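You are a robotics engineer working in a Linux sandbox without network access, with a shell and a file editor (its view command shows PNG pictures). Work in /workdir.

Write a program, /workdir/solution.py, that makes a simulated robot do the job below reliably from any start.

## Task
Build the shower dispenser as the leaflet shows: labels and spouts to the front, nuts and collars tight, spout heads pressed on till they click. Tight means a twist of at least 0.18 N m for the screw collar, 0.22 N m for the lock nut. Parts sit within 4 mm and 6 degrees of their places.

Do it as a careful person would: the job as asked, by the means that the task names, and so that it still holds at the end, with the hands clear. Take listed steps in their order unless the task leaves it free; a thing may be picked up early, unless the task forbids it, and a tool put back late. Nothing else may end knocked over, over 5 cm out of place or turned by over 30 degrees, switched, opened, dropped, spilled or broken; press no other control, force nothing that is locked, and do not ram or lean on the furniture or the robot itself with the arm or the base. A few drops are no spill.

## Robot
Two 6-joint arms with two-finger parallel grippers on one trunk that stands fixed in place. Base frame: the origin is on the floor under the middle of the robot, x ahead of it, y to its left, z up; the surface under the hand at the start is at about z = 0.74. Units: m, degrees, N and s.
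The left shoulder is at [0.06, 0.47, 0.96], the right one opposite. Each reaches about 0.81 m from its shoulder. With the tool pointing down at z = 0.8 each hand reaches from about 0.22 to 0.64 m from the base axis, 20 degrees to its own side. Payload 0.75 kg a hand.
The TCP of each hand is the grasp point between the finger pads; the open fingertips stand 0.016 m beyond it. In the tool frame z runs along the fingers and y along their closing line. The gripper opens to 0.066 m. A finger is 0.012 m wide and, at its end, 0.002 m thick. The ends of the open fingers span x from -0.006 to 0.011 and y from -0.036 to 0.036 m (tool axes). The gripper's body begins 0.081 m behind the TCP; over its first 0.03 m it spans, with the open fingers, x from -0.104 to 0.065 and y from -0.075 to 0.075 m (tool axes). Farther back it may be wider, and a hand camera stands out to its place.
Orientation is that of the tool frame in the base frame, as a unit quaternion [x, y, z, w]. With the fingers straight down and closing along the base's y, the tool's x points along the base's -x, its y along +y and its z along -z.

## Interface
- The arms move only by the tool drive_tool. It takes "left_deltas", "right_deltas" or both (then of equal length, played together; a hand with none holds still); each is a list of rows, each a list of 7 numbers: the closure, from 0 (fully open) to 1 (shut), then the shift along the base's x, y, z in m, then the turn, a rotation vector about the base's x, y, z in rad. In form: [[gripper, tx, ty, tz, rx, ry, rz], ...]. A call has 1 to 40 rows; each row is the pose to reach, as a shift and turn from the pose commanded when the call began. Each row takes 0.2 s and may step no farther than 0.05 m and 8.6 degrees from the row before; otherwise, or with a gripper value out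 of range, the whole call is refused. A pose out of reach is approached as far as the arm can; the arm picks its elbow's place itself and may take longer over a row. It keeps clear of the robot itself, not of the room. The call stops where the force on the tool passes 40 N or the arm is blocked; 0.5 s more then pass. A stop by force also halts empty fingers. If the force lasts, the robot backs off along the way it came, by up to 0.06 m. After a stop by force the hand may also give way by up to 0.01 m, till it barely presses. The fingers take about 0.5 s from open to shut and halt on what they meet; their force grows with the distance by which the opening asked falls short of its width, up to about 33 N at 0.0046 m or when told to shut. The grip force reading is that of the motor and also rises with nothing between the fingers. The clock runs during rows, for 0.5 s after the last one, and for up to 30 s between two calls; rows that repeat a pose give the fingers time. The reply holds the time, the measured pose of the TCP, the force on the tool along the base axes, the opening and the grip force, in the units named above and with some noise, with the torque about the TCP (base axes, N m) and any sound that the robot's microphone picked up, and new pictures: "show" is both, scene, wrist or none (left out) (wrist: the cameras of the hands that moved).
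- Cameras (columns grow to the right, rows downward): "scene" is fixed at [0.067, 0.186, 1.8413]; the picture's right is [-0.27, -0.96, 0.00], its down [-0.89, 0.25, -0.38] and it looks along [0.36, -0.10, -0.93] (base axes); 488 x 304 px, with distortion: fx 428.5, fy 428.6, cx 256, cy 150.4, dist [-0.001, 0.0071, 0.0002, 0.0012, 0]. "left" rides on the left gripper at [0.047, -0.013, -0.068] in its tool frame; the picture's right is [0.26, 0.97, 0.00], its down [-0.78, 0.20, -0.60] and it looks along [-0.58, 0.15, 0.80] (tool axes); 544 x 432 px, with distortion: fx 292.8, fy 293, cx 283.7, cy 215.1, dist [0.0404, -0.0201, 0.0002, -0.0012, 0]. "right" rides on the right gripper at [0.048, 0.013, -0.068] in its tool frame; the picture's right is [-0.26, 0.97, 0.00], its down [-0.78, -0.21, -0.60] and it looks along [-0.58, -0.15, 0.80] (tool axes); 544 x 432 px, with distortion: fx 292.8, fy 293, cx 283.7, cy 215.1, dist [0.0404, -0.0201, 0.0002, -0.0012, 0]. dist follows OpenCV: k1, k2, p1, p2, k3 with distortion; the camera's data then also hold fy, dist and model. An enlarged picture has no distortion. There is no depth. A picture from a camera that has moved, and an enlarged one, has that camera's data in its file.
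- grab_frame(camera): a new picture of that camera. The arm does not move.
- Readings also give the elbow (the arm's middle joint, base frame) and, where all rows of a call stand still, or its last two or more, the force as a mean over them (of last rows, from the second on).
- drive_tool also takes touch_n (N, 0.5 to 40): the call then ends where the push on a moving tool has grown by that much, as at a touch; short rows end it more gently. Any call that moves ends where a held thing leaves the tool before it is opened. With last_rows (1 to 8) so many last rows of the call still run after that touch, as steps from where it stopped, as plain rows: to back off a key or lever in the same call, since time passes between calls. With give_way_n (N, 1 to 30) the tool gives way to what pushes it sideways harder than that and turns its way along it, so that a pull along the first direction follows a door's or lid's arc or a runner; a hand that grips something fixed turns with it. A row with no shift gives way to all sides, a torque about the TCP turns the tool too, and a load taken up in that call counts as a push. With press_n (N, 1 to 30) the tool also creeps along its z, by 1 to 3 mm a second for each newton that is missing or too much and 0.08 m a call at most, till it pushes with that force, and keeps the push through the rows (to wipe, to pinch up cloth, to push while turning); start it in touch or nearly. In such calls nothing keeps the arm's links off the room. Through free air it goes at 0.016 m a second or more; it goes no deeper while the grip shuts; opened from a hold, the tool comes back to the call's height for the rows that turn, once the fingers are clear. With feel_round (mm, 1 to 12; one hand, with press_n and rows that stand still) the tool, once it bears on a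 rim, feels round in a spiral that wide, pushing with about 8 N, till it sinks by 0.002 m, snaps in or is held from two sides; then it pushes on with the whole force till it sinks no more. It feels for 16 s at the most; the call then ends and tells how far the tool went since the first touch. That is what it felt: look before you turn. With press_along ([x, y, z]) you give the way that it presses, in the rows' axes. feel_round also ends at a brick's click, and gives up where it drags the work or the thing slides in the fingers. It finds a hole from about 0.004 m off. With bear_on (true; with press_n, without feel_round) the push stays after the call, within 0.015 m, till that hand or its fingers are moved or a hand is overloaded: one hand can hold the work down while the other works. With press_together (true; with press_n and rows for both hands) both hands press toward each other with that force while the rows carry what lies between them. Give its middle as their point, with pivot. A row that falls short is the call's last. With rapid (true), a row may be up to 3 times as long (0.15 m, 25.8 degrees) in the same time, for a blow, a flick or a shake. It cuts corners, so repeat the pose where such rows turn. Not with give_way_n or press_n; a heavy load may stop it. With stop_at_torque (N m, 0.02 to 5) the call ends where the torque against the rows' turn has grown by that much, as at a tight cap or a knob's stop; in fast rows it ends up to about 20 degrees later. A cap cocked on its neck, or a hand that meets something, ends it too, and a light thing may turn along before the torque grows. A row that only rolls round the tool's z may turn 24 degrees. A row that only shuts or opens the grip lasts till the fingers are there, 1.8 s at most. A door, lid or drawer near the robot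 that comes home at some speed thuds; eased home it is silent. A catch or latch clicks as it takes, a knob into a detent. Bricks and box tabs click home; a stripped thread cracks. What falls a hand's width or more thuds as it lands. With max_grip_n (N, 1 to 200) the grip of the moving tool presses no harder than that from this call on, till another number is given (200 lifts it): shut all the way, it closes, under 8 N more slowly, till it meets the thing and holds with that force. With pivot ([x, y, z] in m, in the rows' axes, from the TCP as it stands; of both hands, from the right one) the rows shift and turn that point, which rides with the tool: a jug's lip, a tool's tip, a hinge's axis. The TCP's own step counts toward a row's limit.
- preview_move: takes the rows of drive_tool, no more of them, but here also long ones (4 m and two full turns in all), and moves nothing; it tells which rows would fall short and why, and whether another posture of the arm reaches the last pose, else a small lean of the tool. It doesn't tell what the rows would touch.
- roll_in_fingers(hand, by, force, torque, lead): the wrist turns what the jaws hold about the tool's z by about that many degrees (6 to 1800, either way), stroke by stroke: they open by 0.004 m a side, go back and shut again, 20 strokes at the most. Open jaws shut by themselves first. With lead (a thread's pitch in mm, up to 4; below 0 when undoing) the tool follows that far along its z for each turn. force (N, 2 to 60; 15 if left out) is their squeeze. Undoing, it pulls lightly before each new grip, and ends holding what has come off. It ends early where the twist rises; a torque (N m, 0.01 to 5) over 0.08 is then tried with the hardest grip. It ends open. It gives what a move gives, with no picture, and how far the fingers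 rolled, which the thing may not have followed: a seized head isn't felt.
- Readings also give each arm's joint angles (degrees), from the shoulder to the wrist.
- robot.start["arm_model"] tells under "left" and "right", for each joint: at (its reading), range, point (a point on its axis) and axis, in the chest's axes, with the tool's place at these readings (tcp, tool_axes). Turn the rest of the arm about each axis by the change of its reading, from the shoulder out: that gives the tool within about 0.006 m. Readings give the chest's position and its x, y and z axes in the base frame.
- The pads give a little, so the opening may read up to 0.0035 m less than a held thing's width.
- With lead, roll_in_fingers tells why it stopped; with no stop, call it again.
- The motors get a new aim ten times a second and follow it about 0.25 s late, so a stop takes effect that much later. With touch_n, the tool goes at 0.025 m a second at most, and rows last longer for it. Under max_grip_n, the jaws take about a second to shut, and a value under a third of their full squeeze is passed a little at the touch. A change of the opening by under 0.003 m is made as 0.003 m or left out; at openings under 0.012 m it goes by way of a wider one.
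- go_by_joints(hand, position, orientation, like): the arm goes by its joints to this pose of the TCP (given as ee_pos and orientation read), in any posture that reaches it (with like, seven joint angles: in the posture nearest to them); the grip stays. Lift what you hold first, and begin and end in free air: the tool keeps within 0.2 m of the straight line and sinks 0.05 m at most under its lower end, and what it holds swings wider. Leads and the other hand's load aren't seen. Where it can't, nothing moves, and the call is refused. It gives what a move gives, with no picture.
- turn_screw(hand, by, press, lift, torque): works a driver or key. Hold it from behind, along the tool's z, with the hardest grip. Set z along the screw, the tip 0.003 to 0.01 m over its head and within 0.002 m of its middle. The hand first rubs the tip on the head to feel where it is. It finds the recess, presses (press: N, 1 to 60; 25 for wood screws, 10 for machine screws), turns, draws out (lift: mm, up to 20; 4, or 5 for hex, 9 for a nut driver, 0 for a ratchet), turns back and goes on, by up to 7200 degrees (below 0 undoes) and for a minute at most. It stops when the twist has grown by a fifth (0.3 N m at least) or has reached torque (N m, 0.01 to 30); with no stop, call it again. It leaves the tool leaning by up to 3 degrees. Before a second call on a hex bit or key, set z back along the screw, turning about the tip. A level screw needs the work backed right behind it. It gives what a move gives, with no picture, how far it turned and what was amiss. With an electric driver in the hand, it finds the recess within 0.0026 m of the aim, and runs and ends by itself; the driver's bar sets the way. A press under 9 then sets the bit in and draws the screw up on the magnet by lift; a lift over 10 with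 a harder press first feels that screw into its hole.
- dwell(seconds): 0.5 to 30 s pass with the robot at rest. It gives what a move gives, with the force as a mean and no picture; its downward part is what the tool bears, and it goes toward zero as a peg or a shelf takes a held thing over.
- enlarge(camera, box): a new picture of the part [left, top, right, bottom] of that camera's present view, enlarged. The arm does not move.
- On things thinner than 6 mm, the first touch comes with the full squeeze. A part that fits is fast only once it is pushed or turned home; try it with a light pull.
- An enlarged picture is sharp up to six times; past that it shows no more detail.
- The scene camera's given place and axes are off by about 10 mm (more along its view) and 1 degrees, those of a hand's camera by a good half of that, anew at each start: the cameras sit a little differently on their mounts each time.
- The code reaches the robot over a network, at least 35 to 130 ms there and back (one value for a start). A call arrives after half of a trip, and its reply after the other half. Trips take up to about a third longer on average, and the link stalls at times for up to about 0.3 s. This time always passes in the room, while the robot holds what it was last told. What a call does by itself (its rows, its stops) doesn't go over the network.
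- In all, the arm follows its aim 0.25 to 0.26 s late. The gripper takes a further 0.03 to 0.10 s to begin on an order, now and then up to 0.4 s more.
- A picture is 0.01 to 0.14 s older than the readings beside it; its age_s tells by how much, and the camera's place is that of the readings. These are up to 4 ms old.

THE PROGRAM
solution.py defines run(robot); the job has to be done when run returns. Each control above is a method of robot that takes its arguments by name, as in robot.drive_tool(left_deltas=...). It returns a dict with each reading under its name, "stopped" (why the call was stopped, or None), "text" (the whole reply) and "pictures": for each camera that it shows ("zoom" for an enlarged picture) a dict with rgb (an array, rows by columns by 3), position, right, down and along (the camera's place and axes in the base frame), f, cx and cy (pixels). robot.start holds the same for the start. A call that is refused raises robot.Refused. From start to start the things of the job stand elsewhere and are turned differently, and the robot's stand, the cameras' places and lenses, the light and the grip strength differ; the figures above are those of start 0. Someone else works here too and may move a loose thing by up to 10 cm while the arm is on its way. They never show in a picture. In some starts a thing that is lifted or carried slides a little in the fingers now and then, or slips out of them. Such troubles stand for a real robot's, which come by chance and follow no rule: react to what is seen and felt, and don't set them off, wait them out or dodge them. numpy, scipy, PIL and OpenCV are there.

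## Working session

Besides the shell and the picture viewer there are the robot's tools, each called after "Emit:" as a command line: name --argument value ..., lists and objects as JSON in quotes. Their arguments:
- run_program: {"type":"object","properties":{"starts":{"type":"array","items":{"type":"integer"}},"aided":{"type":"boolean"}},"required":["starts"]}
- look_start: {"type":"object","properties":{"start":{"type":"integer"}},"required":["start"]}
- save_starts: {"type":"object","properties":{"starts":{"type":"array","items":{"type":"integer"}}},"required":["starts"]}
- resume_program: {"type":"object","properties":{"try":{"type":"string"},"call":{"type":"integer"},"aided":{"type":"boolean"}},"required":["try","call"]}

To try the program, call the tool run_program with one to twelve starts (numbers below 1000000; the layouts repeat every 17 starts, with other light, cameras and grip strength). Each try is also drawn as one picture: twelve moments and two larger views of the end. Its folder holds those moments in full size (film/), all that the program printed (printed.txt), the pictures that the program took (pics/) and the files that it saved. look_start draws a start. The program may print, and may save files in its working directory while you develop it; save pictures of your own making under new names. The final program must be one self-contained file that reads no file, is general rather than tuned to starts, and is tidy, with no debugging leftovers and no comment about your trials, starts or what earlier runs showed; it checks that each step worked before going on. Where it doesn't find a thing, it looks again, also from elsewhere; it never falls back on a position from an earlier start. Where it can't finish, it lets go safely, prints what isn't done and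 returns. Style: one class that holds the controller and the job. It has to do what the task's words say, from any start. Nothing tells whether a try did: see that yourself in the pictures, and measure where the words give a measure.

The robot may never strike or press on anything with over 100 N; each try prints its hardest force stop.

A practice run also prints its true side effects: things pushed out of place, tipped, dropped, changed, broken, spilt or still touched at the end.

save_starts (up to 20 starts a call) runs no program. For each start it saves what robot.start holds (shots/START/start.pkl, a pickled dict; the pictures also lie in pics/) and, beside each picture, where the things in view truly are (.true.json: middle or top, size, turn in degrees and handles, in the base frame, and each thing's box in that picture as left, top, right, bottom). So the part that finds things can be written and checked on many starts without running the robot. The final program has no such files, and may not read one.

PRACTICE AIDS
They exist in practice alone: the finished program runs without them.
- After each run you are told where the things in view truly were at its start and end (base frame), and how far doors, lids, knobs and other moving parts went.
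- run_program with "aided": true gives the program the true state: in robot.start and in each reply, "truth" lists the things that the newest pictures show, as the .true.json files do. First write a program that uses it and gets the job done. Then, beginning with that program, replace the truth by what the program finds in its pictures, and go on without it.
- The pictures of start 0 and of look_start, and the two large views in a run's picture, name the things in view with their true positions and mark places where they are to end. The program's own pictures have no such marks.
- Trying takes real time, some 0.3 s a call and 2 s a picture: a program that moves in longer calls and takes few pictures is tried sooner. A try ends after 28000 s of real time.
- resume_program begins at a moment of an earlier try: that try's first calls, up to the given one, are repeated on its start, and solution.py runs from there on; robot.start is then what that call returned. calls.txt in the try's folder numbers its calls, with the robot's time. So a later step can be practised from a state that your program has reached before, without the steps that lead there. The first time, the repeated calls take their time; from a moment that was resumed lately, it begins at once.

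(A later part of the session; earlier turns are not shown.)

```bash
cd /workdir; cat t87.py; cat t88.py; cat lib.py; cat src/g_find.py
```

```text
exec(open('/workdir/t84.py').read().split("\nif __name__=='__main__':\n  n=0")[0])
L=[]
import re
for d in sorted(_g.glob('runs/044_*')):
  run=d.split('/')[-1]; txt=open(d+'/log.txt').read()
  for m in re.finditer(r'DROPPED lock nut.*\n.*\n.*\n +(\d+) glide.*\n +(\d+) glide.*\n.*\[(.*?)\] .*\n',txt):
    c=int(m[2]); at=np.array([float(x) for x in m[3].split()])*MM; j=state(run,c); p=min(j.parts(NUT) or [t for t in j.things if t.name=='lock nut'],key=lambda t:norm(t.pose[:3,3]-at)); at=p.pose[:3,3].copy()
    V=[getview(run,x) for x in data(run)['views'] if x['call']>c][:2]; j.things=[t for t in j.things if t is not p]
    F=j.candidates(p,V,level_grid(at[:2],(.16,.16),CELL),NUT.stances,[berth(p.pose)]); print(run[-3:],[f'{f.worth:.2f}/{f.share:.2f}/{tilt_of(f.pose)/DEG:.0f}' for f in F[:5]],f3(F[0].pose[:3,3]-at,1e3))
    for v in V: L.append(tile(v,[F[0].pose],4,35,30,'lock nut',text=run[-3:]))
  _D.clear()
sheet(L,'v/a.png',6,.8)
exec(open('/workdir/t84.py').read().split("\nif __name__=='__main__':\n  n=0")[0])
L=[]
for run,c,at in (('044_start150',534,(.230,-.331)),('044_start144',712,(.208,-.369))):
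    j=state(run,c); p=min([t for t in j.things if t.name=='lock nut'],key=lambda t:norm(t.pose[:2,3]-at))
    V=[getview(run,x) for x in data(run)['views'] if x['call']>c][:2]; j.things=[t for t in j.things if t is not p]
    G=likely_poses(V,j.things,level_grid(at,(.16,.16),CELL),NUT,NUT.stances[1],3); print([(round(s,2),f3(P[:3,3],1e3).round().tolist(),P[:2,2].round(1).tolist()) for s,P in G])
    F=[]
    for a in range(0,360,20):
        p.pose=flat(*at,a*DEG)@NUT.stances[1]; f=j.fit_thing(V,p,[4*MM,4*MM,.7*MM,1e-4,1e-4,10*DEG],flat(*at),100); F.append(f)
    f=max(F,key=lambda f:f.share); print([round(x.share,2) for x in F],f3(f.pose[:3,3],1e3),f.pose[:2,2])
    for v in V: L.append(tile(v,[f.pose],6,30,26,'lock nut',text=run[-3:]))
sheet(L,'v/a.png',4,.9)
import glob as _g,pickle,json,os,sys,time
_src="\n\n".join(open(_f).read() for _f in sorted(_g.glob("/workdir/src/*.py"))); import linecache as _lc; _lc.cache["SRC"]=(len(_src),None,_src.splitlines(True),"SRC"); exec(compile(_src,"SRC","exec"))
sys.path.insert(0,'/workdir')
from scipy.optimize import least_squares
from ld import gam,sheet
np.set_printoptions(linewidth=200,suppress=True)
def draw(v,pts,scale=1.5,g=0.6,col=(255,0,0),im=None):
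    if im is None: im=cv2.resize(gam(v.rgb,g),None,fx=scale,fy=scale,interpolation=cv2.INTER_CUBIC)
    for u in pts:
        if abs(u).max()<5000: cv2.circle(im,tuple(np.round(((u+.5)*scale-.5)*16).astype(int)),14,col,-1,cv2.LINE_AA,4)
    return im
def truth(s):
    T={}
    for f in _g.glob(f'/workdir/shots/{s%17}/pics/*.true.json'):
        for t in json.load(open(f))['things']: T[(t['name'],tuple(t['centre']))]=t
    return list(T.values())
def pack(v):
    d=dict(vars(v)); d['rgb']=cv2.imencode('.png',v.rgb)[1]; d['blurred']={}; d['free']=None; return d
def unpack(d):
    v=SimpleNamespace(**d); v.rgb=cv2.imdecode(d['rgb'],1); v.free=np.ones(v.rgb.shape[:2],np.uint8); v.blurred={}; v.beside={}; v.wanted=None; return v
def f3(a,k=1): return np.round(np.asarray(a)*k,2)
def six(g): return np.round(np.asarray(g)*np.r_[[1e3]*3,[1/DEG]*3],2)
def freefit(views,build,place,G,gsig,n_pose,psig,iters=6,reach0=6,groups=None,spacing=4,ps=None,wid0=2.5,others=None):
    """joint fit of named geometry G (build(ns)->pieces) and per-group pose values; place(v,p)->model in camera"""
    global steps_along
    keep_steps=steps_along
    steps_along=lambda l,sp:(np.arange(max(2,round(round(l+.137,-1)/sp)))+.5)/max(2,round(round(l+.137,-1)/sp))
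    groups=groups or list(range(len(views))); ng=max(groups)+1
    g0=np.array(list(G.values()),float); g=g0.copy(); ps=np.zeros((ng,n_pose)) if ps is None else ps.copy(); k=len(g)
    gs=np.array([gsig.get(n,gsig['*']) for n in G]); mk=lambda g:sample_shape(build(SimpleNamespace(**dict(zip(G,g)))),spacing)
    for it in range(iters):
        wid=max(0.7,wid0*0.7**it)
        H=np.zeros((k+ng*n_pose,)*2); b=np.zeros(len(H)); S=mk(g); Sd=[mk(g+1e-3*e) for e in np.eye(k)]; sh=[]
        for v,gi in zip(views,groups):
            M=place(v,ps[gi]); eye=inverse(M)[:3,3]
            pts,ways=shape_edges(S,eye); px=project(v,apply(M,pts))
            keep=shows(v,px)&~hidden_by(S,pts,eye)&((pts-S.points)*S.outwards>=0).all(1)
            if keep.sum()<3: sh.append(0); continue
            runs=(project(v,apply(M,pts+ways/2))-project(v,apply(M,pts-ways/2)))[keep]; n=unit(runs[:,::-1]*(1,-1)); px=px[keep]
            J=np.zeros((len(px),k+n_pose))
            for a in range(k):
                q=shape_edges(Sd[a],eye)[0]
                if len(q)==len(pts): J[:,a]=((project(v,apply(M,q[keep]))-px)*n).sum(1)/1e-3
            for a in range(n_pose):
                J[:,k+a]=((project(v,apply(place(v,ps[gi]+1e-5*np.eye(n_pose)[a]),pts[keep]))-px)*n).sum(1)/1e-5
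            off,st=edge_peaks(v,px,runs,n,int(max(reach0,3*wid))); v.blurred={}
            vote=st/(1+(off/wid)**2)**2; bi=vote.argmax(1); vote=vote[np.arange(len(bi)),bi]; off=off[np.arange(len(bi)),bi]
            ix=np.r_[np.arange(k),k+gi*n_pose+np.arange(n_pose)]; w=vote/max(1,wid**2)
            H[np.ix_(ix,ix)]+=(J.T*w)@J; b[ix]+=(w*off)@J; sh.append(vote.mean())
        pr=1/np.r_[gs,np.tile(psig,ng)]**2
        d=np.linalg.solve(H+np.diag(pr),b-pr*np.r_[g-g0,ps.ravel()])
        g+=d[:k]; ps+=d[k:].reshape(ng,n_pose)
    sd=np.sqrt(np.diag(np.linalg.inv(H+np.diag(pr))))[:k]; S=mk(g); steps_along=keep_steps
    print('share',np.round(sh,2) if len(sh)<20 else np.mean(sh)); print(', '.join(f'{n}={a:.2f}'+('?' if s>.3 else '') for n,a,s in zip(G,g,sd)))
    return dict(zip(G,g)),ps,S
# ---------------------------------------------------------------- finding things on the table

CELL = 2 * MM


def level_grid(middle, half, cell):
    """The places of a grid on the table: rows run along x, columns along y."""
    axes = [centre + np.arange(-round(size / cell), round(size / cell) + 1) * cell for centre, size in zip(middle, half)]
    return np.stack(np.meshgrid(*axes, indexing="ij"), -1)


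WHOLE_TABLE = level_grid((0.51, 0), (0.34, 0.7), CELL)


def from_above(view, grid, height, blur=0.7):
    """The picture's colours laid on a level grid, and where the picture shows that grid."""
    pixels = pixels_of(view, np.concatenate([grid, np.full_like(grid[..., :1], height)], -1))
    return colours(view, pixels, blur), shows(view, pixels)


def rough_base(view):
    """The score and pose of the best match for the base's dark outline."""
    cell = 3 * MM
    grid = level_grid((0.48, 0), (0.33, 0.55), cell)
    picture, seen = from_above(view, grid, TABLE + 0.01)
    if seen.sum() < 500:
        return 0.0, None
    grey = picture.mean(2)
    dark = np.clip((0.7 - grey / np.percentile(grey[seen], 65)) / 0.2, 0, 1)
    votes = np.where(seen, 2 * dark - 1, 0).astype(np.float32)
    around = level_grid((0, 0), (0.2, 0.2), cell) / MM
    matches = []
    for yaw in np.arange(-24, 25, 3) * DEG:
        x, y = np.moveaxis(around @ turn_z(yaw)[:2, :2], -1, 0)
        inside = (abs(x + 37) < 74) & (abs(y) < 151)
        beside = ~inside & (x > -127) & (x < 37) & (abs(y) < 170)
        scores = cv2.filter2D(votes, -1, inside / inside.sum() - 0.6 * beside / beside.sum(), borderType=0)
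        matches.append((float(scores.max()), *grid.reshape(-1, 2)[scores.argmax()], yaw))
    score, x, y, yaw = max(matches)
    return score, flat(x, y, yaw)


def shadows(things, grid, height, eye):
    """Where on a level grid the things stand, or hide it from the eye."""
    mask = np.zeros(grid.shape[:2], np.uint8)
    for corners in (apply(one.pose, hull) for one in things for hull in one.shape.hulls):
        if corners[:, 2].max() > max(height - 8 * MM, TABLE + 1 * MM):
            stretch = (eye[2] - height) / (eye[2] - np.clip(corners[:, 2:], height, eye[2] - 0.02))
            cells = (eye[:2] + (corners[:, :2] - eye[:2]) * stretch - grid[0, 0]) / CELL
            cv2.fillConvexPoly(mask, cv2.convexHull(np.round(cells[:, ::-1]).astype(np.int32)), 1)
    return mask > 0


def tints_of(view, rgb):
    return np.log((rgb + 6) / (view.white + 6))


def hue_strength(view, rgb, sort):
    """How strongly colours have the hue of a coloured part: 0 for grey, 1 for its own."""
    hue = sort.patches[0][0] - sort.patches[0][0].mean()
    return tints_of(view, rgb) @ hue / (hue @ hue)


def with_hue(view, sort):
    """The view with edges wanted only where they border on the hue of a sign."""
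    strong = hue_strength(view, cv2.blur(view.rgb.astype(np.float32), (3, 3)), sort) > 0.4
    return SimpleNamespace(**{**vars(view), "wanted": cv2.dilate(np.uint8(strong), np.ones((5, 5)))})


def fuse_level(views, things, grid, height):
    """Edge directions (as doubled angles), tints and coverage at one height, from all views together."""
    total = np.zeros(grid.shape[:2], np.float32)
    edges, tints = total.astype(np.complex64), np.dstack([total] * 3)
    for view in views:
        eye = view.camera[:3, 3]
        weight = np.minimum(0.3 * (eye[2] - height) / ((eye[2] - height) ** 2 + ((grid - eye[:2]) ** 2).sum(2)), 1) ** 4
        rows, columns = (np.flatnonzero(weight.max(axis) > 0.03) for axis in (1, 0))
        if min(len(rows), len(columns)) < 3 or eye[2] < height + 0.03:
            continue
        part = np.s_[rows[0]:rows[-1] + 1, columns[0]:columns[-1] + 1]
        picture, seen = from_above(view, grid[part], height)
        weight = weight[part] * cv2.erode(np.uint8(seen & ~shadows(things, grid[part], height, eye)), None)
        picture = tints_of(view, picture)
        slope = ((cv2.Scharr(picture, -1, 0, 1) + 1j * cv2.Scharr(picture, -1, 1, 0)) ** 2).mean(2)
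        edges[part] += weight * slope / (abs(slope) + 0.64)
        tints[part] += weight[..., None] * picture
        total[part] += weight
    return edges / (total + 0.02), tints / (total[..., None] + 1e-6), total / (total + 0.02)


def likeness(tints, tint):
    """From 0 to 1; the brightness may differ more than the hue."""
    miss = tints - tint
    return np.exp(-miss.mean(-1) ** 2 / 0.18 - miss.var(-1) / 0.025)


def summed_at(field, points, gains):
    """For each place of a grid, the weighted sum of a field at these offsets from it."""
    cells = np.round(points[:, :2] / CELL).astype(int)
    pad, total = abs(cells).max(), np.zeros(field.shape, np.float32)
    padded = np.pad(field.astype(np.float32), pad)
    for (row, column), gain in zip(cells + pad, gains):
        total = cv2.scaleAdd(padded[row:row + total.shape[0], column:column + total.shape[1]], gain, total)
    return total


def likely_poses(views, things, grid, sort, stance, count):
    """The best scores and poses of a part in this stance, by its level edges and its tints."""
    points, ways = visible_edges(sort.shape, stance, UP)
    points, ways = apply(stance, points), ways @ stance[:3, :3].T
    level = np.flatnonzero(abs(unit(ways)[:, 2]) < 0.1)
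    level = level[::1 + len(level) // 130]
    points, angles = points[level], np.arctan2(ways[level, 1], ways[level, 0])
    layers, patches = [], []
    for step in set(np.round(points[:, 2] / (3 * MM))):
        own = np.round(points[:, 2] / (3 * MM)) == step
        edges = fuse_level(views, things, grid, TABLE + points[own, 2].mean())[0]
        layers += [(cv2.GaussianBlur(part, (0, 0), 0.6), own, wave) for part, wave in ((edges.real, np.cos), (edges.imag, np.sin))]
    for tint, spots in sort.patches:
        spots = apply(stance, spots)
        _, tints, cover = fuse_level(views, things, grid, TABLE + spots[:, 2].mean())
        shade = [min(0, np.median(np.r_[row[seen], 0])) for row, seen in zip(tints.mean(2), cover > 0.5)]
        shade = np.where(grid[:, 0, 0] < 0.26, shade, 0)[:, None, None]
        patches.append((np.maximum(likeness(tints, tint), likeness(tints - shade, tint)) * cover, spots))
    best, yaws = np.zeros(grid.shape[:2]), np.zeros(grid.shape[:2])
    half = np.pi if is_lying(stance) else sort.period / 2 * DEG
    for yaw in np.arange(-half, half, 2 * CELL / np.hypot(*points[:, :2].T).max()):
        score = sum(summed_at(field, points[own] @ turn_z(yaw).T, -wave(2 * (angles[own] + yaw)) / len(points))
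                    for field, own, wave in layers)
        for field, spots in patches:
            score *= summed_at(field, spots @ turn_z(yaw).T, np.full(len(spots), 1 / len(spots))) ** (0.5 / len(patches))
        yaws[score > best] = yaw
        best = np.maximum(best, score)
    found = []
    for _ in range(count):
        cell = np.unravel_index(best.argmax(), best.shape)
        found.append((best[cell], flat(*grid[cell], yaws[cell]) @ stance))
        best[np.linalg.norm(grid - grid[cell], axis=2) < 0.024] = 0
    return found


def best_views(views, things, part, count):
    """The views that show most of a part, and from nearest."""
    def worth(view):
        points, eye = apply(part.pose, part.shape.points[::3]), view.camera[:3, 3]
        seen = shows(view, pixels_of(view, points)) & ~hidden_among(things, points, eye)
        return seen.mean() / norm(points.mean(0) - eye) ** 2

    return sorted(views, key=worth, reverse=True)[:count]


def hidden_among(things, points, eye):
    backs = [(one.shape, inverse(one.pose)) for one in things]
    return np.any([hidden_by(shape, apply(back, points), apply(back, eye)) for shape, back in backs], 0)


def label_signs(view, things, flask):
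    """What a picture says for (above zero) or against each face of a flask being paler where the label goes."""
    eye, signs = view.camera[:3, 3], np.zeros(4)
    spots = np.array([[(-24.5, y, z) for y in range(-12, 13, 4) for z in heights]
                      for heights in (range(59, 88, 7), range(30, 47, 4))]) * MM
    for face in range(4):
        pose = flask.pose @ frame(axes=turn_z(face * np.pi / 2))
        points = apply(pose, spots)
        slant, pixels = unit(points[0, 0] - eye) @ pose[:3, 0], pixels_of(view, points)
        clear = shows(view, pixels[0]) & ~hidden_among(things, points[0], eye)
        if slant > 0.2 and min(clear.sum(), shows(view, pixels[1]).sum()) > 8:
            strength = hue_strength(view, colours(view, pixels), flask.sort)
            upper, lower = np.median(strength[0][clear]), np.percentile(strength[1][shows(view, pixels[1])], 65)
            weight = slant * clear.mean() * np.clip(2 * lower - 0.6, 0, 1)
            signs[face] = weight * np.clip((lower - upper - 0.35) / 0.2, -1, 1)
    return signs
```

```bash
cd /workdir; cat src/h_ctrl.py src/i_move.py
```

```text
# ---------------------------------------------------------------- the controller and the job

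class DispenserJob:
    """Drives the two arms, keeps track of where things are, and builds the dispenser.

    A step that does not work out raises RuntimeError.
    """

    def __init__(self, robot):
        self.robot = robot
        self.reply, self.joints = None, {}
        self.loads = {hand: None for hand in HANDS}
        self.note(robot.start)
        self.aims = {hand: self.joints[hand] - slackness(hand, self.joints[hand])[0] for hand in HANDS}
        self.learning = {hand: 1.0 for hand in HANDS}
        self.closures = {hand: 0.0 for hand in HANDS}
        self.errors = {hand: np.zeros(len(ERROR_SPREAD)) for hand in HANDS}
        self.mounts = {}
        for hand in HANDS:
            picture = robot.start["pictures"][hand]
            camera = frame(picture["position"], np.c_[picture["right"], picture["down"], picture["along"]])
            self.mounts[hand] = inverse(forward(hand, self.joints[hand])) @ camera
        self.base = None
        self.sightings, self.whites, self.slots, self.steps = [], {}, [], []
        self.platform = thing("platform", PLATFORM, flat(0, 0))
        self.things = [thing("table", TABLE_TOP, flat(0, 0)), self.platform]
        self.unknown = [thing("anything on the table", TABLE_LOAD, flat(0, 0))]
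        self.random = np.random.default_rng(0)

    # ------------------------------------------------------------ where the hands are

    def note(self, reply):
        if "left_ee_pos" in reply:
            self.reply = reply
            heard = reply.get("heard") or ""
            self.joints = {hand: read_joints(reply, hand) for hand in HANDS}
            for hand, load in self.loads.items():
                if load:
                    load.part.pose = self.tool(hand) @ load.hold
                    load.part.clicked = "snap" in heard or load.part.clicked and "pop" not in heard
        return reply

    def true_joints(self, hand, joints):
        return joints + joint_errors(hand, joints, self.errors[hand])

    def tool(self, hand, joints=None):
        """The tool's true pose at these readings."""
        return forward(hand, self.true_joints(hand, self.joints[hand] if joints is None else joints))

    def opening(self, hand):
        return self.reply[hand + "_gripper_width"]

    def mount(self, hand):
        return self.mounts[hand] @ nudge(self.errors[hand][12:])

    def joints_for(self, hand, pose, like=None):
        """The readings at which the tool truly has this pose; None if it is out of reach."""
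        joints = backward(hand, pose, like)
        if joints is None:
            return None
        joints = joints - joint_errors(hand, joints, self.errors[hand])
        return joints if within_limits(joints) else None

    # ------------------------------------------------------------ moving

    def aims_along(self, hand, path, lead):
        """Aims, a row apart, that lead the joints along a path, each ahead of its joint by the friction's play."""
        aims, last = [self.aims[hand]], self.joints[hand]
        for joints in path:
            sag, play = slackness(hand, joints)
            way, rest = np.where(abs(lead) > 0.2 * DEG, lead, joints - last), joints - sag + lead
            moved = abs(way) > 0.04 * DEG
            aim = np.where(moved, rest + np.sign(way) * play, np.clip(aims[-1], rest - play, rest + play))
            last = np.where(moved, joints, last)
            aims += joint_path(hand, aims[-1], aim, 0.042)
        return aims

    def drive(self, paths, free=True, lead=0.0, **options):
        """Follow paths of joint readings; free says that the hands end up touching nothing."""
        aims = {hand: self.aims_along(hand, path, lead) for hand, path in paths.items()}
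        length = max(len(each) for each in aims.values())
        for first in range(0, length - 1, 40):
            for hand, each in aims.items():
                poses = [forward(hand, aim) for aim in (each + each[-1:] * (length - len(each)))[first:first + 41]]
                options[hand + "_deltas"] = [
                    [self.closures[hand], *(pose - poses[0])[:3, 3].tolist(), *rotvec(pose @ inverse(poses[0])).tolist()]
                    for pose in poses[1:]]
            try:
                reply = self.note(self.robot.drive_tool(**options))
            except self.robot.Refused as refusal:
                raise RuntimeError("a move was refused: %s" % refusal)
            if reply["stopped"]:
                break
        free = free and not any(bears_down(reply, hand) for hand in paths)
        for hand, path in paths.items():
            sag, play = slackness(hand, self.joints[hand])
            aim = aims[hand][-1] + free * self.learning[hand] * (self.joints[hand] - path[-1])
            self.learning[hand] = 1.0 if reply["stopped"] else LEARNING if free else self.learning[hand]
            play = 0 if reply["stopped"] else play + 0.5 * DEG if free else np.pi
            self.aims[hand] = np.clip(aim, self.joints[hand] - sag - play, self.joints[hand] - sag + play)
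        return reply

    def swing(self, goals, **options):
        """Move one or both hands by their joints to these readings."""
        count = max(len(joint_path(hand, self.joints[hand], goal)) for hand, goal in goals.items())
        return self.drive({hand: joint_path(hand, self.joints[hand], goal, count=count) + [goal]
                           for hand, goal in goals.items()}, **options)

    def set_fingers(self, openings, **options):
        for hand, opening in openings.items():
            self.closures[hand] = float(np.clip(1 - opening / FULL_OPENING, 0, 1))
        return self.drive({hand: [self.joints[hand]] * 3 for hand in openings}, free=False, **options)

    # ------------------------------------------------------------ looking

    def look(self, hand, box=None):
        """A picture from this hand's camera, or an enlarged part of it."""
        if box is None:
            picture = self.note(self.robot.grab_frame(camera=hand))["pictures"][hand]
        else:
            picture = self.robot.enlarge(camera=hand, box=[int(side) for side in box])["pictures"]["zoom"]
        return self.locate_view(make_view(picture, hand, self.joints[hand], self.opening(hand)))

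    def locate_view(self, view):
        view.camera = self.tool(view.hand, view.joints) @ self.mount(view.hand)
        view.white = self.whites.get(view.hand)
        mask_fingers(view, self.mounts[view.hand])
        return view

    def viewpoint(self, hand, point, axes, distance, slope=(-0.02, -0.42)):
        """The pose with these axes from which the camera shows a point at this distance and slope."""
        spot = apply(self.mount(hand), unit(np.r_[slope, 1.0]) * distance)
        return frame(point - axes @ spot, axes)

    def lookouts(self, spot, hands, side, count):
        """Some hands with readings from which they see a spot; those that see it most nearly from a side come first."""
        goals = []
        for _ in range(4000):
            hand = hands[self.random.integers(len(hands))]
            heading = np.arctan2(*(spot - shoulder_of(hand))[1::-1])
            yaw, lean, toward = self.random.uniform((-110, 0, -50), (110, 50, 50)) * DEG
            axes = tool_axes(heading + yaw, lean, heading + toward)
            pose = self.viewpoint(hand, spot, axes, self.random.uniform(0.2, 0.42))
            goal, eye = self.joints_for(hand, pose), (pose @ self.mount(hand))[:3, 3]
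            if goal is None or goal[2] < 28 * DEG or pose[2, 3] > 1.12 or self.room(hand, goal) < 0.02:
                continue
            if not hidden_among(self.things, (spot + 0.04 * unit(eye - spot))[None], eye)[0]:
                goals.append((unit(eye - spot) @ side, hand, goal))
            if len(goals) == count:
                break
        return [goal[1:] for goal in sorted(goals, key=lambda goal: -goal[0])]

    def peer(self, spot, hands=HANDS, side=UP, choice=60):
        """A picture of a spot from the best of a choice of free places."""
        for hand, goal in itertools.chain.from_iterable(self.lookouts(spot, hands, side, choice)[:2] for _ in range(3)):
            try:
                self.park(other_hand(hand))
                self.travel(hand, goal)
                return self.look(hand)
            except RuntimeError as trouble:
                print("Looking from elsewhere: %s." % trouble)
        raise RuntimeError("there is no place to look from")

    # ------------------------------------------------------------ calibration

    def sight_base(self, view, spread, guess=None):
        """Fit the base in a picture; a good fit is kept for the calibration."""
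        guess = self.base if guess is None else guess
        eye = view.camera[:3, 3]
        fit = fit_edges([(view, lambda values: visible_edges(BASE, guess @ nudge(values), eye),
                          lambda values: inverse(view.camera) @ guess @ nudge(values))], spread, 200)
        if fit.share < 0.45 or fit.count < 250:
            return None
        seen = inverse(view.camera) @ guess @ nudge(fit.values)
        covariance = 30 * np.linalg.inv(fit.information) + np.diag(np.r_[[0.2 * MM] * 3, [0.05 * DEG] * 3] ** 2)
        pose = view.camera @ seen
        slopes = np.kron(np.eye(2), pose[:3, :3].T) @ jacobian(view.hand, view.joints, pose[:3, 3])
        covariance += slopes @ slopes.T * (0.1 * DEG) ** 2
        self.sightings.append(SimpleNamespace(hand=view.hand, joints=view.joints, seen=seen,
                                              weights=np.linalg.cholesky(np.linalg.inv(covariance)).T))
        return pose

    def calibrate(self):
        """Find the base's place and the arms' errors that explain all sightings of the base."""
        size = len(ERROR_SPREAD)
        prior = np.r_[np.zeros(3), np.tile(ERROR_SPREAD ** -2.0, 2)]
        for _ in range(6):
            information = np.diag(prior + 1e-6)
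            push = -prior * np.r_[np.zeros(3), self.errors["left"], self.errors["right"]]
            for sighting in self.sightings:
                hand, joints = sighting.hand, sighting.joints
                pose = self.tool(hand, joints) @ self.mount(hand) @ sighting.seen
                local = np.kron(np.eye(2), pose[:3, :3].T)
                by_joint = local @ jacobian(hand, joints + self.errors[hand][:6], pose[:3, 3])
                slopes = np.zeros((6, len(prior)))
                slopes[:, :3] = -local[:, [0, 1, 5]]
                first = 3 + size * HANDS.index(hand)
                slopes[:, first:first + size] = np.c_[by_joint, by_joint * weight_torques(hand, joints),
                                                      carry_over(inverse(sighting.seen))]
                slopes, miss = sighting.weights @ slopes, sighting.weights @ gap(pose, self.base)
                trust = (1 + miss @ miss / 25) ** -0.5
                information += trust * slopes.T @ slopes
                push += trust * miss @ slopes
            step = np.linalg.solve(information, push)
            self.base = flat(*(self.base[:2, 3] + step[:2]), yaw_of(self.base) + step[2])
            for hand, change in zip(HANDS, step[3:].reshape(2, size)):
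                self.errors[hand] = self.errors[hand] + change

    def find_mounts(self):
        """Find where the cameras truly sit on the grippers."""
        self.swing({hand: self.joints_for(hand, frame((0.5, SIDE[hand] * 0.5, 1.08), tool_axes())) for hand in HANDS})
        views = []
        for opening in (0.034, 0.05, FULL_OPENING):
            self.set_fingers({hand: opening for hand in HANDS})
            views += [self.look(hand) for hand in HANDS]
        for hand in HANDS:
            self.mounts[hand], _ = find_mount([view for view in views if view.hand == hand], self.mounts[hand])

    def park_joints(self, hand):
        return self.joints_for(hand, frame((0.3, SIDE[hand] * 0.47, 1.08), tool_axes()))

    def first_sight(self, hand):
        """Look for the base from above the table's middle until a picture shows it well."""
        side = SIDE[hand]
        wide = np.r_[8 * MM, 8 * MM, 12 * MM, 2.5 * DEG, 2.5 * DEG, 2 * DEG]
        spots = [(0.45, 0.0), (0.45, 0.1 * side), (0.5, -0.08 * side), (0.4, 0.2 * side), (0.55, 0.1 * side)]
        if self.base is not None:
            spots.insert(0, apply(self.base, (-0.035, 0, 0))[:2])
        for _ in range(8):
            spot = np.r_[spots.pop(0), TABLE]
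            spots.append(spot[:2] + (0.02, 0.03 * side))
            poses = [self.viewpoint(hand, spot, tool_axes(-side * 12 * DEG, lean * DEG, -side * 60 * DEG), 0.38)
                     for lean in range(0, 60, 5)]
            goals = [self.joints_for(hand, pose) for pose in poses]
            self.swing({hand: next(goal for goal in goals if goal is not None and goal[2] > 30 * DEG)})
            view = self.look(hand)
            score, guess = rough_base(view)
            if score < 0.5:
                continue
            pose = self.sight_base(view, wide, guess) if score > 1.0 else None
            if pose is not None:
                self.base = flat(*pose[:2, 3], yaw_of(pose)) if self.base is None else self.base
                self.calibrate()
                return
            spots.insert(0, apply(guess, (-0.035, 0, 0))[:2])
        raise RuntimeError("the dispenser's base was not found")

    def study_base(self, hand):
        """Look at the base from many postures and learn the arm's errors from it; gives the pictures."""
        views = []
        for _ in range(45):
            view = self.peer(apply(self.base, (-0.03, self.random.uniform(-0.05, 0.1) * SIDE[hand], 0.02)), [hand], choice=1)
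            if self.sight_base(view, np.r_[[4 * MM] * 3, [1 * DEG] * 3]) is not None:
                views.append(view)
                self.calibrate()
            if len(views) == 18:
                return views
        raise RuntimeError("the %s camera does not see the base well enough" % hand)

    def get_ready(self):
        """Learn the cameras' mounts, the arms' errors and the base's place; gives pictures taken on the way."""
        self.find_mounts()
        views = []
        for hand in HANDS:
            self.first_sight(hand)
            self.unknown[1:] = [thing("anything behind the base", BACKDROP, self.base @ frame((0.07, 0, 0), turn_y(30 * DEG)))]
            views += self.study_base(hand)[::2]
            self.park(hand)
        self.things.append(thing("base", BASE, self.base))
        return [self.locate_view(view) for view in views]
    # ------------------------------------------------------------ finding a way

    def obstacles(self, hand):
        load = self.loads[hand]
        return [one for one in self.things + self.unknown if not load or one is not load.part]

    def room(self, hand, joints):
        """The least room that the arm and its load have at these readings."""
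        load = self.loads[hand]
        balls = arm_balls(hand, self.true_joints(hand, joints), load.width if load else self.opening(hand))
        if load:
            outline = shape_balls(load.part.shape, self.tool(hand, joints) @ load.hold)
            balls = np.r_[balls, outline, (outline - (PLATFORM_DOUBT, 0, 0, 0))[outline[:, 0] < 0.21]]
        return clearances(balls, self.obstacles(hand)).min()

    def stretch(self, hand, start, end):
        """Readings from start to end; a load stays upright on the way. None where that cannot be."""
        if not self.loads[hand]:
            return joint_path(hand, start, end)
        first, last = self.tool(hand, start), self.tool(hand, end)
        wrists = [apply(pose, (0, 0, -TOOL_LENGTH)) for pose in (first, last)]
        yaw = yaw_of(last @ inverse(first))
        rest = rotvec(turn_z(-yaw) @ (last @ inverse(first))[:3, :3])
        for swing in (yaw, yaw - np.sign(yaw) * 2 * np.pi):
            count = 1 + int(max(norm(wrists[1] - wrists[0]) + 0.15 * abs(swing), 0.3 * (abs(swing) + norm(rest))) / 0.028)
            path = [start]
            for share in np.arange(1, count + 1) / count:
                axes = turn_z(share * swing) @ turn(share * rest) @ first[:3, :3]
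                wrist = wrists[0] + share * (wrists[1] - wrists[0])
                joints = self.joints_for(hand, frame(wrist + TOOL_LENGTH * axes[:, 2], axes), path[-1])
                if joints is None or abs(joints - path[-1]).max() > 20 * DEG:
                    break
                path.append(joints)
            if len(path) > count and abs(path[-1] - end).max() < 2 * DEG:
                return path[1:-1] + [end]
        return None

    def lifted(self, hand, joints, height, aside=(0, 0, 0), yaw=0.0):
        """The readings with the tool raised to a height, drawn toward the shoulder where it must be."""
        pose = self.tool(hand, joints)
        pose = frame(pose[:3, 3] + aside + max(0.0, height - pose[2, 3]) * UP, turn_z(yaw) @ pose[:3, :3])
        inward = unit((shoulder_of(hand) - pose[:3, 3]) * (1, 1, 0))
        for pull in np.arange(0, 0.2, 0.01):
            found = self.joints_for(hand, shifted(pose, pull * inward), joints)
            if found is not None and found[2] > 24 * DEG:
                return found
        return None

    def route(self, hand, start, goal, margins=(0.02, 0.012, 0.006), tries=150):
        """A path of readings that keeps clear of everything, by the first margin that it can; None if there is none."""
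        ends = [(self.tool(hand, joints), self.room(hand, joints)) for joints in (start, goal)]

        def is_clear(joints, margin):
            pose = self.tool(hand, joints)
            aways = [(norm((pose - end)[:3, 3]) + 0.05 * norm((pose - end)[:3, :3]), room) for end, room in ends]
            return self.room(hand, joints) > min([margin] + [room - 2 * MM + 6 * margin * away for away, room in aways])

        def detours():
            yield []
            for height in np.arange(min(end[2, 3] for end, _ in ends) + 0.04, 1.16, 0.04):
                yield [self.lifted(hand, joints, height) for joints in (start, goal)]
            for _ in range(tries):
                height, aside = self.random.uniform(0.9, 1.2), self.random.normal(0, (0.07, 0.1, 0))
                middle = self.lifted(hand, (start, goal)[self.random.integers(2)], height, aside, self.random.normal())
                raised = [self.lifted(hand, joints, self.random.uniform(height - 0.15, height)) for joints in (start, goal)]
                if self.random.random() < 0.4:
                    back = unit(self.random.normal(-ends[0][0][:3, 2], self.random.uniform(0, 1.5)))
                    raised[0] = self.joints_for(hand, shifted(ends[0][0], self.random.uniform(0.03, 0.12) * back), start)
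                yield [raised[0], middle, raised[1]]

        for margin, stops in ((margin, stops) for margin in margins for stops in detours()):
            if any(stop is None for stop in stops) or not all(is_clear(stop, margin) for stop in stops):
                continue
            corners = [start] + stops + [goal]
            pieces = [self.stretch(hand, *pair) for pair in zip(corners, corners[1:])]
            if None in pieces:
                continue
            path = [joints for piece in pieces for joints in piece + piece[-1:]]
            if all(is_clear(joints, margin) and is_clear((joints + before) / 2, margin)
                   for before, joints in zip([start] + path, path)):
                return path
        return None

    def travel(self, hand, goal):
        """Go round everything to a pose or to joint readings."""
        goal = self.joints_for(hand, goal) if goal.ndim == 2 else goal
        path = None if goal is None else self.route(hand, self.joints[hand], goal)
        if path is None:
            raise RuntimeError("no clear way for the %s arm" % hand)
        if self.drive({hand: path})["stopped"]:
            raise RuntimeError("the %s arm was stopped on its way" % hand)

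    def line_to(self, hand, pose, step, start=None):
        """Readings along a straight line to a pose."""
        joints = self.joints[hand] if start is None else start
        first = self.tool(hand, joints)
        move = gap(first, pose)
        count, path = 1 + int(max(norm(move[:3]), 0.3 * norm(move[3:])) / step), []
        for share in np.arange(1, count + 1) / count:
            joints = self.joints_for(hand, first @ nudge(share * move), joints)
            if joints is None:
                raise RuntimeError("out of the %s arm's reach" % hand)
            path.append(joints)
        return path

    def glide(self, hand, pose, step=0.015, **options):
        path = self.line_to(hand, pose, step)
        return self.drive({hand: path + path[-1:]}, **options)

    def steady(self, hand, pose, point, tolerance, tries=4):
        """Go to a pose again until a point of the tool stands over its place within the tolerance."""
        for _ in range(tries):
            miss = apply(self.tool(hand), point) - apply(pose, point)
            if norm(miss * (1, 1, 0.6)) < tolerance:
                break
            self.glide(hand, pose)

    def park(self, hand):
        if abs(self.joints[hand] - self.park_joints(hand)).max() > 5 * DEG:
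            self.travel(hand, self.park_joints(hand))

    # ------------------------------------------------------------ choosing grasps

    def grasp_options(self, part, place, slack, keys=None, quick=False):
        """The cost, the best azimuth and the opening of every grasp that a hand can make on the part at this place."""
        sort, options = part.sort, {}
        near = [one for one in self.things + self.unknown if one is not part and is_near(one, place.pose)]
        near.append(thing(part.name, part.shape, place.pose))
        for hand, (index, way) in itertools.product(HANDS, enumerate(sort.grips)):
            for lean, azimuth in itertools.product(way.leans, way.azimuths):
                key = (hand, index, lean, azimuth % sort.period)
                if keys is not None and key not in keys or quick and azimuth % 45:
                    continue
                pose = place.pose @ grasp_pose(way, azimuth, lean)
                slant = np.arccos(np.clip(-pose[2, 2], -1, 1)) / DEG
                if slant > 72:
                    continue
                cost, bound = way.cost + (slant / 45) ** 2, options.get(key, (np.inf,))[0]
                steps = []
                for shift in ((place.depth + HOVER) * UP, 0, -0.03 * pose[:3, 2], -STAND_OFF * pose[:3, 2])[:4 - 3 * quick]:
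                    steps.append(self.joints_for(hand, shifted(pose, shift), steps[0] if steps else None))
                    cost += strain(steps[-1]) / (1 if quick else 3)
                    if cost >= bound:
                        break
                for joints in steps:
                    if not quick and cost < bound:
                        balls = arm_balls(hand, self.true_joints(hand, joints), gape(way, slack))
                        cost += crowding(balls, near) / 2
                        if pose[0, 3] < 0.34:
                            aimed = arm_balls(hand, joints - slackness(hand, joints)[0], gape(way, slack))
                            cost += crowding(aimed, [self.platform]) / 4
                if cost < bound:
                    options[key] = (cost, azimuth, gape(way, slack))
        return options

    def table_rests(self, part, stance=np.eye(4)):
        """Free places on the table where a part can be set down for another grasp."""
        others = [one for one in self.things if one is not part and one.name != "table"]
        rests = []
        for _ in range(1500):
            x, y = self.base[:2, 3] + self.random.uniform((-0.22, -0.42), (0.1, 0.42))
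            pose = flat(x, y, self.random.uniform(-np.pi, np.pi)) @ stance
            if x > 0.22 and clearances(shape_balls(part.shape, pose), others).min() > 0.02:
                rests.append(berth(pose))
        return rests[:160]

    def has_way(self, leg):
        """Whether the part can be carried as the leg plans it."""
        hand, way = leg.hand, leg.way
        ends = [shifted(place.pose @ grasp_pose(way, azimuth, leg.lean), (place.depth + HOVER) * UP)
                for place, azimuth in ((leg.part, leg.azimuth), (leg.place, leg.end_azimuth))]
        ends = [self.joints_for(hand, pose) for pose in ends]
        self.loads[hand] = SimpleNamespace(part=leg.part, width=way.width, hold=inverse(grasp_pose(way, leg.azimuth, leg.lean)))
        path = all(end is not None for end in ends) and self.route(hand, *ends, (0.012,), 15)
        self.loads[hand] = None
        return bool(path)

    def plan_leg(self, part, goal, rests=None):
        """The next carry that brings a part toward its goal: straight there, or to a rest on the way.

        Its cost is endless where there is none.
        """
        def legs_between(starts, ends, place):
            return [SimpleNamespace(cost=starts[key][0] + ends[key][0] + sum(likeness_of(key, old) for old in part.failures),
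                                    key=key, part=part, hand=key[0], way=part.sort.grips[key[1]], lean=key[2],
                                    azimuth=starts[key][1], gape=starts[key][2], place=place, final=place is goal,
                                    end_azimuth=ends[key][1], span=ends[key][-1])
                    for key in starts if key in ends]

        def relays(rest, quick):
            options = self.grasp_options(part, rest, WIDE_SLACK, starts.keys() | ends.keys(), quick)
            onward = min(cheapest(legs_between(options, ends, goal)).cost, 40 + 50 * norm((rest.pose - goal.pose)[:2, 3]))
            legs = legs_between(starts, options, rest)
            for leg in legs:
                leg.cost += RELAY_COST + onward
            return legs

        def first_with_way(legs):
            return next(filter(self.has_way, sorted(legs, key=lambda leg: leg.cost)[:10]), cheapest([]))

        screwed = part.sort.thread and goal.rise
        ends = self.stroke_options(part, goal) if screwed else self.grasp_options(part, goal, NARROW_SLACK)
        if screwed and is_started(part, goal):
            return cheapest(legs_between(ends, ends, goal))
        starts = self.grasp_options(part, part, WIDE_SLACK)
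        for key, (cost, *rest) in self.grasp_options(part, part, NARROW_SLACK).items():
            starts.setdefault(key, (cost + 2, *rest))
        direct = first_with_way(legs_between(starts, ends, goal))
        if not starts or not ends or direct.cost < RELAY_COST + 2:
            return direct
        rests = self.table_rests(part) if rests is None else rests
        if is_lying(part.pose):
            stance = min(part.sort.stances, key=lambda stance: abs(tilt_of(stance) - tilt_of(part.pose)))
            rests = rests + self.table_rests(part, frame(stance[2, 3] * UP, part.pose[:3, :3]))
        rests = sorted(rests, key=lambda rest: cheapest(relays(rest, True)).cost)
        return cheapest([direct, first_with_way([leg for rest in rests[:12] for leg in relays(rest, False)])])
```

```bash
cd /workdir; cat src/j_work.py src/k_screw.py
```

```text
    # ------------------------------------------------------------ following parts in pictures

    def fit_thing(self, views, one, spread, about=None, guesses=60):
        """Fit a thing's edges; it may shift and turn about a frame, by default its own, with this spread."""
        about = one.pose if about is None else about
        inner = inverse(about) @ one.pose
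        views = [with_hue(view, one.sort) for view in views] if one.name.endswith("sign") else views
        others = [(other.shape, other.pose) for other in self.things
                  if other is not one and other.name != "table"
                  and norm((other.pose - one.pose)[:2, 3]) < 0.3]

        def pose(values):
            return about @ nudge(values) @ inner

        fit = fit_edges([(view, lambda values, view=view: visible_edges(one.shape, pose(values), view.camera[:3, 3], others),
                          lambda values, view=view: inverse(view.camera) @ pose(values)) for view in views],
                        spread, guesses)
        fit.pose = pose(fit.values)
        return fit

    def see_resting(self, view, part, spread=4 * MM, rise=0.7 * MM, tilts=()):
        """Note the pose of a part that rests about where it is thought to.

        It is taken to have one of these tilts, or its spout to point another way, where that fits clearly better.
        """
        known = part.pose

        def fit_from(pose, reach):
            part.pose = pose
            spreads = [reach, reach, rise, 0.2 * DEG, 0.2 * DEG, yaw_spread(part, reach)]
            fit = self.fit_thing([view], part, spreads, frame(pose[:3, 3]))
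            fit.pose, part.pose = frame(fit.pose[:3, 3], turn_z(fit.values[5]) @ pose[:3, :3]), known
            fit.evidence = fit.count * (fit.share - 0.35)
            return fit

        fit, rivals = fit_from(known, spread), [fit_from(known @ tilt, spread) for tilt in tilts]
        if part.sort is HEAD and fit.share > 0.4:
            rivals = [fit_from(fit.pose @ frame(axes=turn_z(angle * DEG)), 2 * MM) for angle in range(10, 360, 10)]
        rival = max(rivals, key=lambda each: each.evidence, default=fit)
        if rival.share > 0.45 and rival.evidence > fit.evidence + 0.06 * fit.count:
            fit = rival
        if fit.share < 0.3:
            raise RuntimeError("the %s is not where it was" % part.name)
        part.pose, part.share = fit.pose, fit.share

    def holds(self, hand):
        load = self.loads[hand]
        return bool(load) and self.opening(hand) > least_width(load.way)

    def fit_load(self, view, load):
        """The best fit of a held part; it is taken to have slid only where that fits clearly better."""
        part = load.part
        known = self.tool(view.hand) @ load.hold @ load.spot

        def fit_from(drop, lean, shift, tilt):
            about = shifted(known, -drop * MM * UP) @ frame(axes=turn_y(lean * DEG))
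            part.pose = about @ inverse(load.spot)
            turns = tilt if load.way.is_round else 0.4
            fit = self.fit_thing([view], part, [shift * MM, 0.3 * MM, shift * MM, 0.25 * DEG, tilt * DEG, turns * DEG], about, 100)
            slide = gap(self.tool(view.hand) @ load.first_hold @ load.spot, fit.pose @ load.spot) / MM
            fit.merit = fit.share - 0.05 * max(0.0, slide[2] - 1.2) - 0.04 * max(0.0, abs(slide[0]) - 2)
            return fit

        fit, slid = fit_from(0, 0, 0.7, 0.8), fit_from(0, 0, 3.5, 4)
        near = max(fit.merit, slid.merit)
        if near < max(0.45, 0.85 * load.share):
            is_big = norm(part.shape.high - part.shape.low) > 0.08
            drops, leans = ((0, 5, 10, 15), range(-12, 13, 6)) if is_big else ((0, 3), range(-36, 37, 9))
            far = max((fit_from(drop, lean, 2.5, 3) for drop in drops for lean in leans), key=lambda each: each.merit)
            slid = far if far.merit > near + 0.12 else slid
        part.pose = self.tool(view.hand) @ load.hold
        return slid if slid.merit > fit.merit + 0.06 else fit

    def see_load(self, hand):
        """Look how the part sits in the fingers."""
        load = self.loads[hand]
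        if not self.holds(hand):
            raise RuntimeError("the %s slipped out" % load.part.name)
        play = gap(load.spot, load.grasp @ load.hold @ load.spot) * (1, 0, 1, 0, 1, load.way.is_round)
        load.hold = inverse(load.grasp) @ load.spot @ nudge(play) @ inverse(load.spot)
        fit = self.fit_load(self.look(hand), load)
        if fit.share > 0.3:
            load.part.pose, load.hold, load.share = fit.pose, inverse(self.tool(hand)) @ fit.pose, fit.share

    # ------------------------------------------------------------ picking and placing

    def approach(self, leg):
        """Bring the open fingers before a part and look at it; gives whether it is turned as the leg expects."""
        part, hand = leg.part, leg.hand
        self.park(other_hand(hand))
        if part.sort.thread and leg.place.rise and is_started(part, leg.place):
            part.pose = frame(part.pose[:3, 3], leg.place.pose[:3, :3])
        expected = part.pose
        if part.shape.high[1] > 0.05:
            self.see_resting(self.peer(part.pose[:3, 3], [hand]), part)
        self.set_fingers({hand: leg.gape}, max_grip_n=200)
        for move, distance, spread in ((self.travel, STAND_OFF, 4 * MM), (self.glide, 0.028, 2 * MM)):
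            move(hand, part.pose @ grasp_pose(leg.way, leg.azimuth, leg.lean) @ frame((0, 0, -distance)))
            self.see_resting(self.look(hand), part, spread)
            if norm(gap(expected, part.pose)[3:]) > 9 * DEG:
                return False
        return True

    def reach_for(self, leg):
        """Bring the open fingers round a part; they keep off what they meet under it."""
        part, hand, grasp = leg.part, leg.hand, grasp_pose(leg.way, leg.azimuth, leg.lean)
        goal = part.pose @ grasp
        self.glide(hand, goal, 8 * MM)
        if bears_down(self.reply, hand):
            goal = shifted(goal, (self.tool(hand)[2, 3] - goal[2, 3] + 1 * MM) * UP)
            self.glide(hand, goal)
        self.steady(hand, goal, leg.way.pads, 1.2 * MM, 2)
        if gap(self.tool(hand), part.pose @ grasp)[2] > 5 * MM:
            raise RuntimeError("the fingers do not get round the %s" % part.name)

    def grasp(self, leg):
        part, hand, way = leg.part, leg.hand, leg.way
        self.reach_for(leg)
        self.set_fingers({hand: 0})
        if not least_width(way) < self.opening(hand) < way.width + 2.5 * MM:
            raise RuntimeError("the fingers missed the %s" % part.name)
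        hold = inverse(self.tool(hand)) @ part.pose
        self.loads[hand] = SimpleNamespace(part=part, way=way, width=self.opening(hand), share=0.6,
                                           grasp=grasp_pose(way, leg.azimuth, leg.lean), hold=hold, first_hold=hold,
                                           spot=frame(axes=turn_z(leg.azimuth * DEG)) @ frame(way.point))

    def pick(self, leg):
        self.grasp(leg)
        self.glide(leg.hand, shifted(self.tool(leg.hand), (leg.part.depth + HOVER) * UP), 8 * MM)
        self.see_load(leg.hand)

    def tool_for(self, hand, pose, height=0.0):
        """The tool's pose that puts the load at a pose, or so far above it."""
        return shifted(pose, height * UP) @ inverse(self.loads[hand].hold)

    def lower(self, hand, pose):
        """Lower the load step by step till it is down or held up; gives its height over the pose."""
        part = self.loads[hand].part
        height = aim = (part.pose - pose)[2, 3]
        while height > 1.5 * MM and height - aim < 6.5 * MM:
            aim = min(max(height - 10 * MM, -3 * MM), aim - 2 * MM)
            stopped = self.glide(hand, self.tool_for(hand, pose, aim), 3 * MM, free=False)["stopped"]
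            if stopped or not self.holds(hand):
                raise RuntimeError("the %s was stopped or slipped on its way down" % part.name)
            height = (part.pose - pose)[2, 3]
        return height

    def insert(self, hand, pose, depth, short, patience=18 * DEG):
        """Bring the load down into a place until it is less than short of it; gives where it went in.

        Where it sticks it is tried in a spiral, at first round the spot where it got deepest and then round the place.
        That ends where the load has tipped by more than its patience.
        """
        load, height = self.loads[hand], depth + 3 * MM
        middle, least, count = np.zeros(3), np.inf, 0
        for tap in range(32 if depth else 2):
            self.see_load(hand)
            if tilt_of(load.grasp @ load.hold) > patience:
                break
            if tap == 14:
                middle, least, count = np.zeros(3), 0.0, 0
            aside = middle + turn_z(2.4 * tap) @ (0.65 * MM * np.sqrt(count), 0, 0)
            tried = pose @ frame(aside, turn_z(0.3 * DEG * np.sin(tap)))
            above = self.tool_for(hand, tried, height)
            self.glide(hand, above, 6 * MM)
            self.steady(hand, above, load.hold[:3, 3], (1.2 if tap else 0.7) * MM, 3)
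            stuck = self.lower(hand, tried)
            if stuck < max(short, min(0.2 * MM * tap, 3.5 * MM)):
                return tried
            if stuck < least - 1 * MM:
                middle, least, count = aside, stuck, min(count, 1)
            height, count = stuck + 5 * MM, count + 1
            self.glide(hand, self.tool_for(hand, tried, height), 6 * MM, free=False)
        raise RuntimeError("the %s does not go into its place" % load.part.name)

    def let_go(self, hand, way):
        """Open the fingers and draw them back, or else up, as far as the arm reaches."""
        self.loads[hand] = None
        self.set_fingers({hand: gape(way, NARROW_SLACK)})
        for length, step in ((0.03, 8 * MM), (STAND_OFF - 0.03, 0.015)):
            tool = self.tool(hand)
            for back in (-tool[:3, 2], unit(UP - tool[:3, 2]), UP, unit(shoulder_of(hand) - tool[:3, 3])):
                if self.joints_for(hand, shifted(tool, length * back), self.joints[hand]) is not None:
                    self.glide(hand, shifted(tool, length * back), step)
                    break

    def press_on(self, hand, pose):
        """Press the load down, harder and harder, until it clicks; then turn it to the pose."""
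        part = self.loads[hand].part
        for force in range(7, 26, 3):
            if not part.clicked:
                goal = self.line_to(hand, self.tool_for(hand, pose), 1)[-1]
                lead = -force * jacobian(hand, goal, pose[:3, 3])[2] / STIFFNESS
                self.drive({hand: [goal] * 3}, free=False, lead=lead)
        if not part.clicked:
            raise RuntimeError("the %s does not click" % part.name)
        for _ in range(4):
            self.glide(hand, self.tool_for(hand, pose), 4 * MM, free=False)
            self.see_load(hand)
            if abs(gap(pose, part.pose)[5]) < 1 * DEG:
                break

    def carry(self, leg):
        """Take a part to the leg's place, fasten it there if it is to be, and look how it sits."""
        part, hand, place = leg.part, leg.hand, leg.place
        pose = place.pose @ frame(axes=turn_z((leg.end_azimuth - leg.azimuth) * DEG))
        screwed = place.rise and part.sort.thread
        if screwed and is_started(part, place):
            self.reach_for(leg)
        elif place.rise and is_started(part, place):
            self.grasp(leg)
            self.see_load(hand)
        else:
            self.pick(leg)
            self.travel(hand, self.tool_for(hand, pose, place.depth + HOVER))
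            entered = self.insert(hand, shifted(pose, place.rise * UP), place.depth - place.rise, place.short)
            pose = frame((pose[:3, 3] + entered[:3, 3] - place.rise * UP) / 2, pose[:3, :3])
        if screwed:
            self.screw_on(leg, frame(pose[:3, 3], place.pose[:3, :3]))
        elif place.rise:
            self.press_on(hand, pose)
        self.let_go(hand, leg.way)
        part.pose, part.depth = pose, place.depth
        self.see_resting(self.look(hand), part, 2 * MM, 1.5 * MM)
    # ------------------------------------------------------------ screwing

    def stroke_options(self, part, place):
        """For each hand and lean, the best arc to turn a part through at this place: cost, start, opening, span."""
        way, options, step, count = part.sort.grips[0], {}, 7.5, 48
        opening = gape(way, NARROW_SLACK)
        others = [one for one in self.things if one is not part and is_near(one, place.pose)]
        for hand, lean in itertools.product(HANDS, LEANS):
            rolls, costs = [], []
            for index in range(count):
                pose = place.pose @ grasp_pose(way, -step * index, lean)
                joints = self.joints_for(hand, pose)
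                cost = (strain(joints) + strain(self.joints_for(hand, shifted(pose, (place.depth + HOVER) * UP)))) / 2
                if cost < np.inf:
                    balls = arm_balls(hand, self.true_joints(hand, joints), opening)
                    cost += (crowding(balls + (0, 0, 0, 3 * MM), others)
                             + crowding(balls, [thing(part.name, part.shape, place.pose)])) / 2
                costs.append(cost)
                rolls.append(0 if joints is None else joints[5])
            for first, steps in itertools.product(range(count), range(4, 21, 2)):
                arc = np.arange(first, first + steps + 1) % count
                cost = np.take(costs, arc).mean() + (lean / 45) ** 2 + 240 / (step * steps)
                smooth = abs(np.diff(np.take(rolls, arc))).max() < 30 * DEG
                if smooth and cost < options.get((hand, 0, lean, 0), (np.inf,))[0]:
                    options[hand, 0, lean, 0] = (cost, 360 - step * first, opening, step * steps)
        return options

    def twist(self, hand, pose, grasp, start, end, **options):
        """Turn the hand about a part's axis, in degrees, as far as it reaches; gives the azimuth that it got to."""
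        path = [self.joints[hand]]
        for azimuth in np.linspace(start, end, 2 + int(abs(end - start) / 6.5))[1:]:
            joints = self.joints_for(hand, pose @ frame(axes=turn_z(azimuth * DEG)) @ grasp, path[-1])
            path += [] if joints is None else [joints]
        stopped = self.drive({hand: path[1:] + path[-1:]}, free=self.closures[hand] < 1, **options)["stopped"]
        if stopped and "torque" not in stopped:
            raise RuntimeError("the %s hand was stopped in a turn" % hand)
        middle = (start + end) / 2
        return middle + wrap(yaw_of(inverse(pose) @ self.tool(hand) @ inverse(grasp)) / DEG - middle, 360)

    def torque(self, hand):
        """The wrist's torque against tightening."""
        axis = self.tool(hand)[:3, 2]
        return np.dot(self.reply[hand + "_moment"], axis) / axis[2]

    def screw_on(self, leg, seat):
        """Start a held part on its thread, then turn it down stroke by stroke till the wrist feels it tight."""
        part, hand, way, rise, start = leg.part, leg.hand, leg.way, leg.place.rise, leg.end_azimuth
        grasp, thread = grasp_pose(way, 0, leg.lean), part.sort.thread
        azimuth, height = start, (part.pose - seat)[2, 3]
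        if self.loads[hand]:
            held = frame(axes=turn_z(-leg.azimuth * DEG)) @ inverse(self.loads[hand].hold)
            self.loads[hand], height = None, rise
            azimuth = self.twist(hand, shifted(seat, (rise - 3 * MM) * UP), held, start, start - leg.span)
        idle, best, seated, turned = [], 0.0, False, 0.0
        while turned < 1.6 * thread.turns + 2:
            turned += max(start - azimuth, 20) / 360
            part.pose = pose = shifted(seat, max(0.0, height - rise * turned / thread.turns) * UP)
            self.set_fingers({hand: gape(way, NARROW_SLACK)}, max_grip_n=200)
            self.twist(hand, pose, grasp, azimuth, start)
            self.steady(hand, pose @ grasp_pose(way, start, leg.lean), way.pads, (1.2 if seated else 2) * MM, 3)
            self.set_fingers({hand: 0}, max_grip_n=200 if seated else 16)
            if self.opening(hand) < least_width(way):
                raise RuntimeError("the fingers missed the %s" % part.name)
            if seated:
                twists = [0.0]
                for aim in start - np.arange(4, min(leg.span, 60) + 1, 4):
                    azimuth = self.twist(hand, pose, grasp, aim + 4, aim)
                    twists.append(self.torque(hand) - np.median(idle or [0.2]))
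                    if twists[-1] > thread.aim and twists[-2] > thread.enough or self.opening(hand) < least_width(way):
                        break
                held_twist = np.minimum(twists[1:], twists[:-1]).max()
                if held_twist > thread.enough and (max(twists) > thread.aim or best > thread.enough):
                    return
                best, seated = held_twist, max(twists) > 0.12
            else:
                azimuth = self.twist(hand, pose, grasp, start, start - leg.span, stop_at_torque=0.12)
                seated = bool(self.reply["stopped"])
                idle += [] if seated else [self.torque(hand)]
        raise RuntimeError("the %s does not come tight" % part.name)
```

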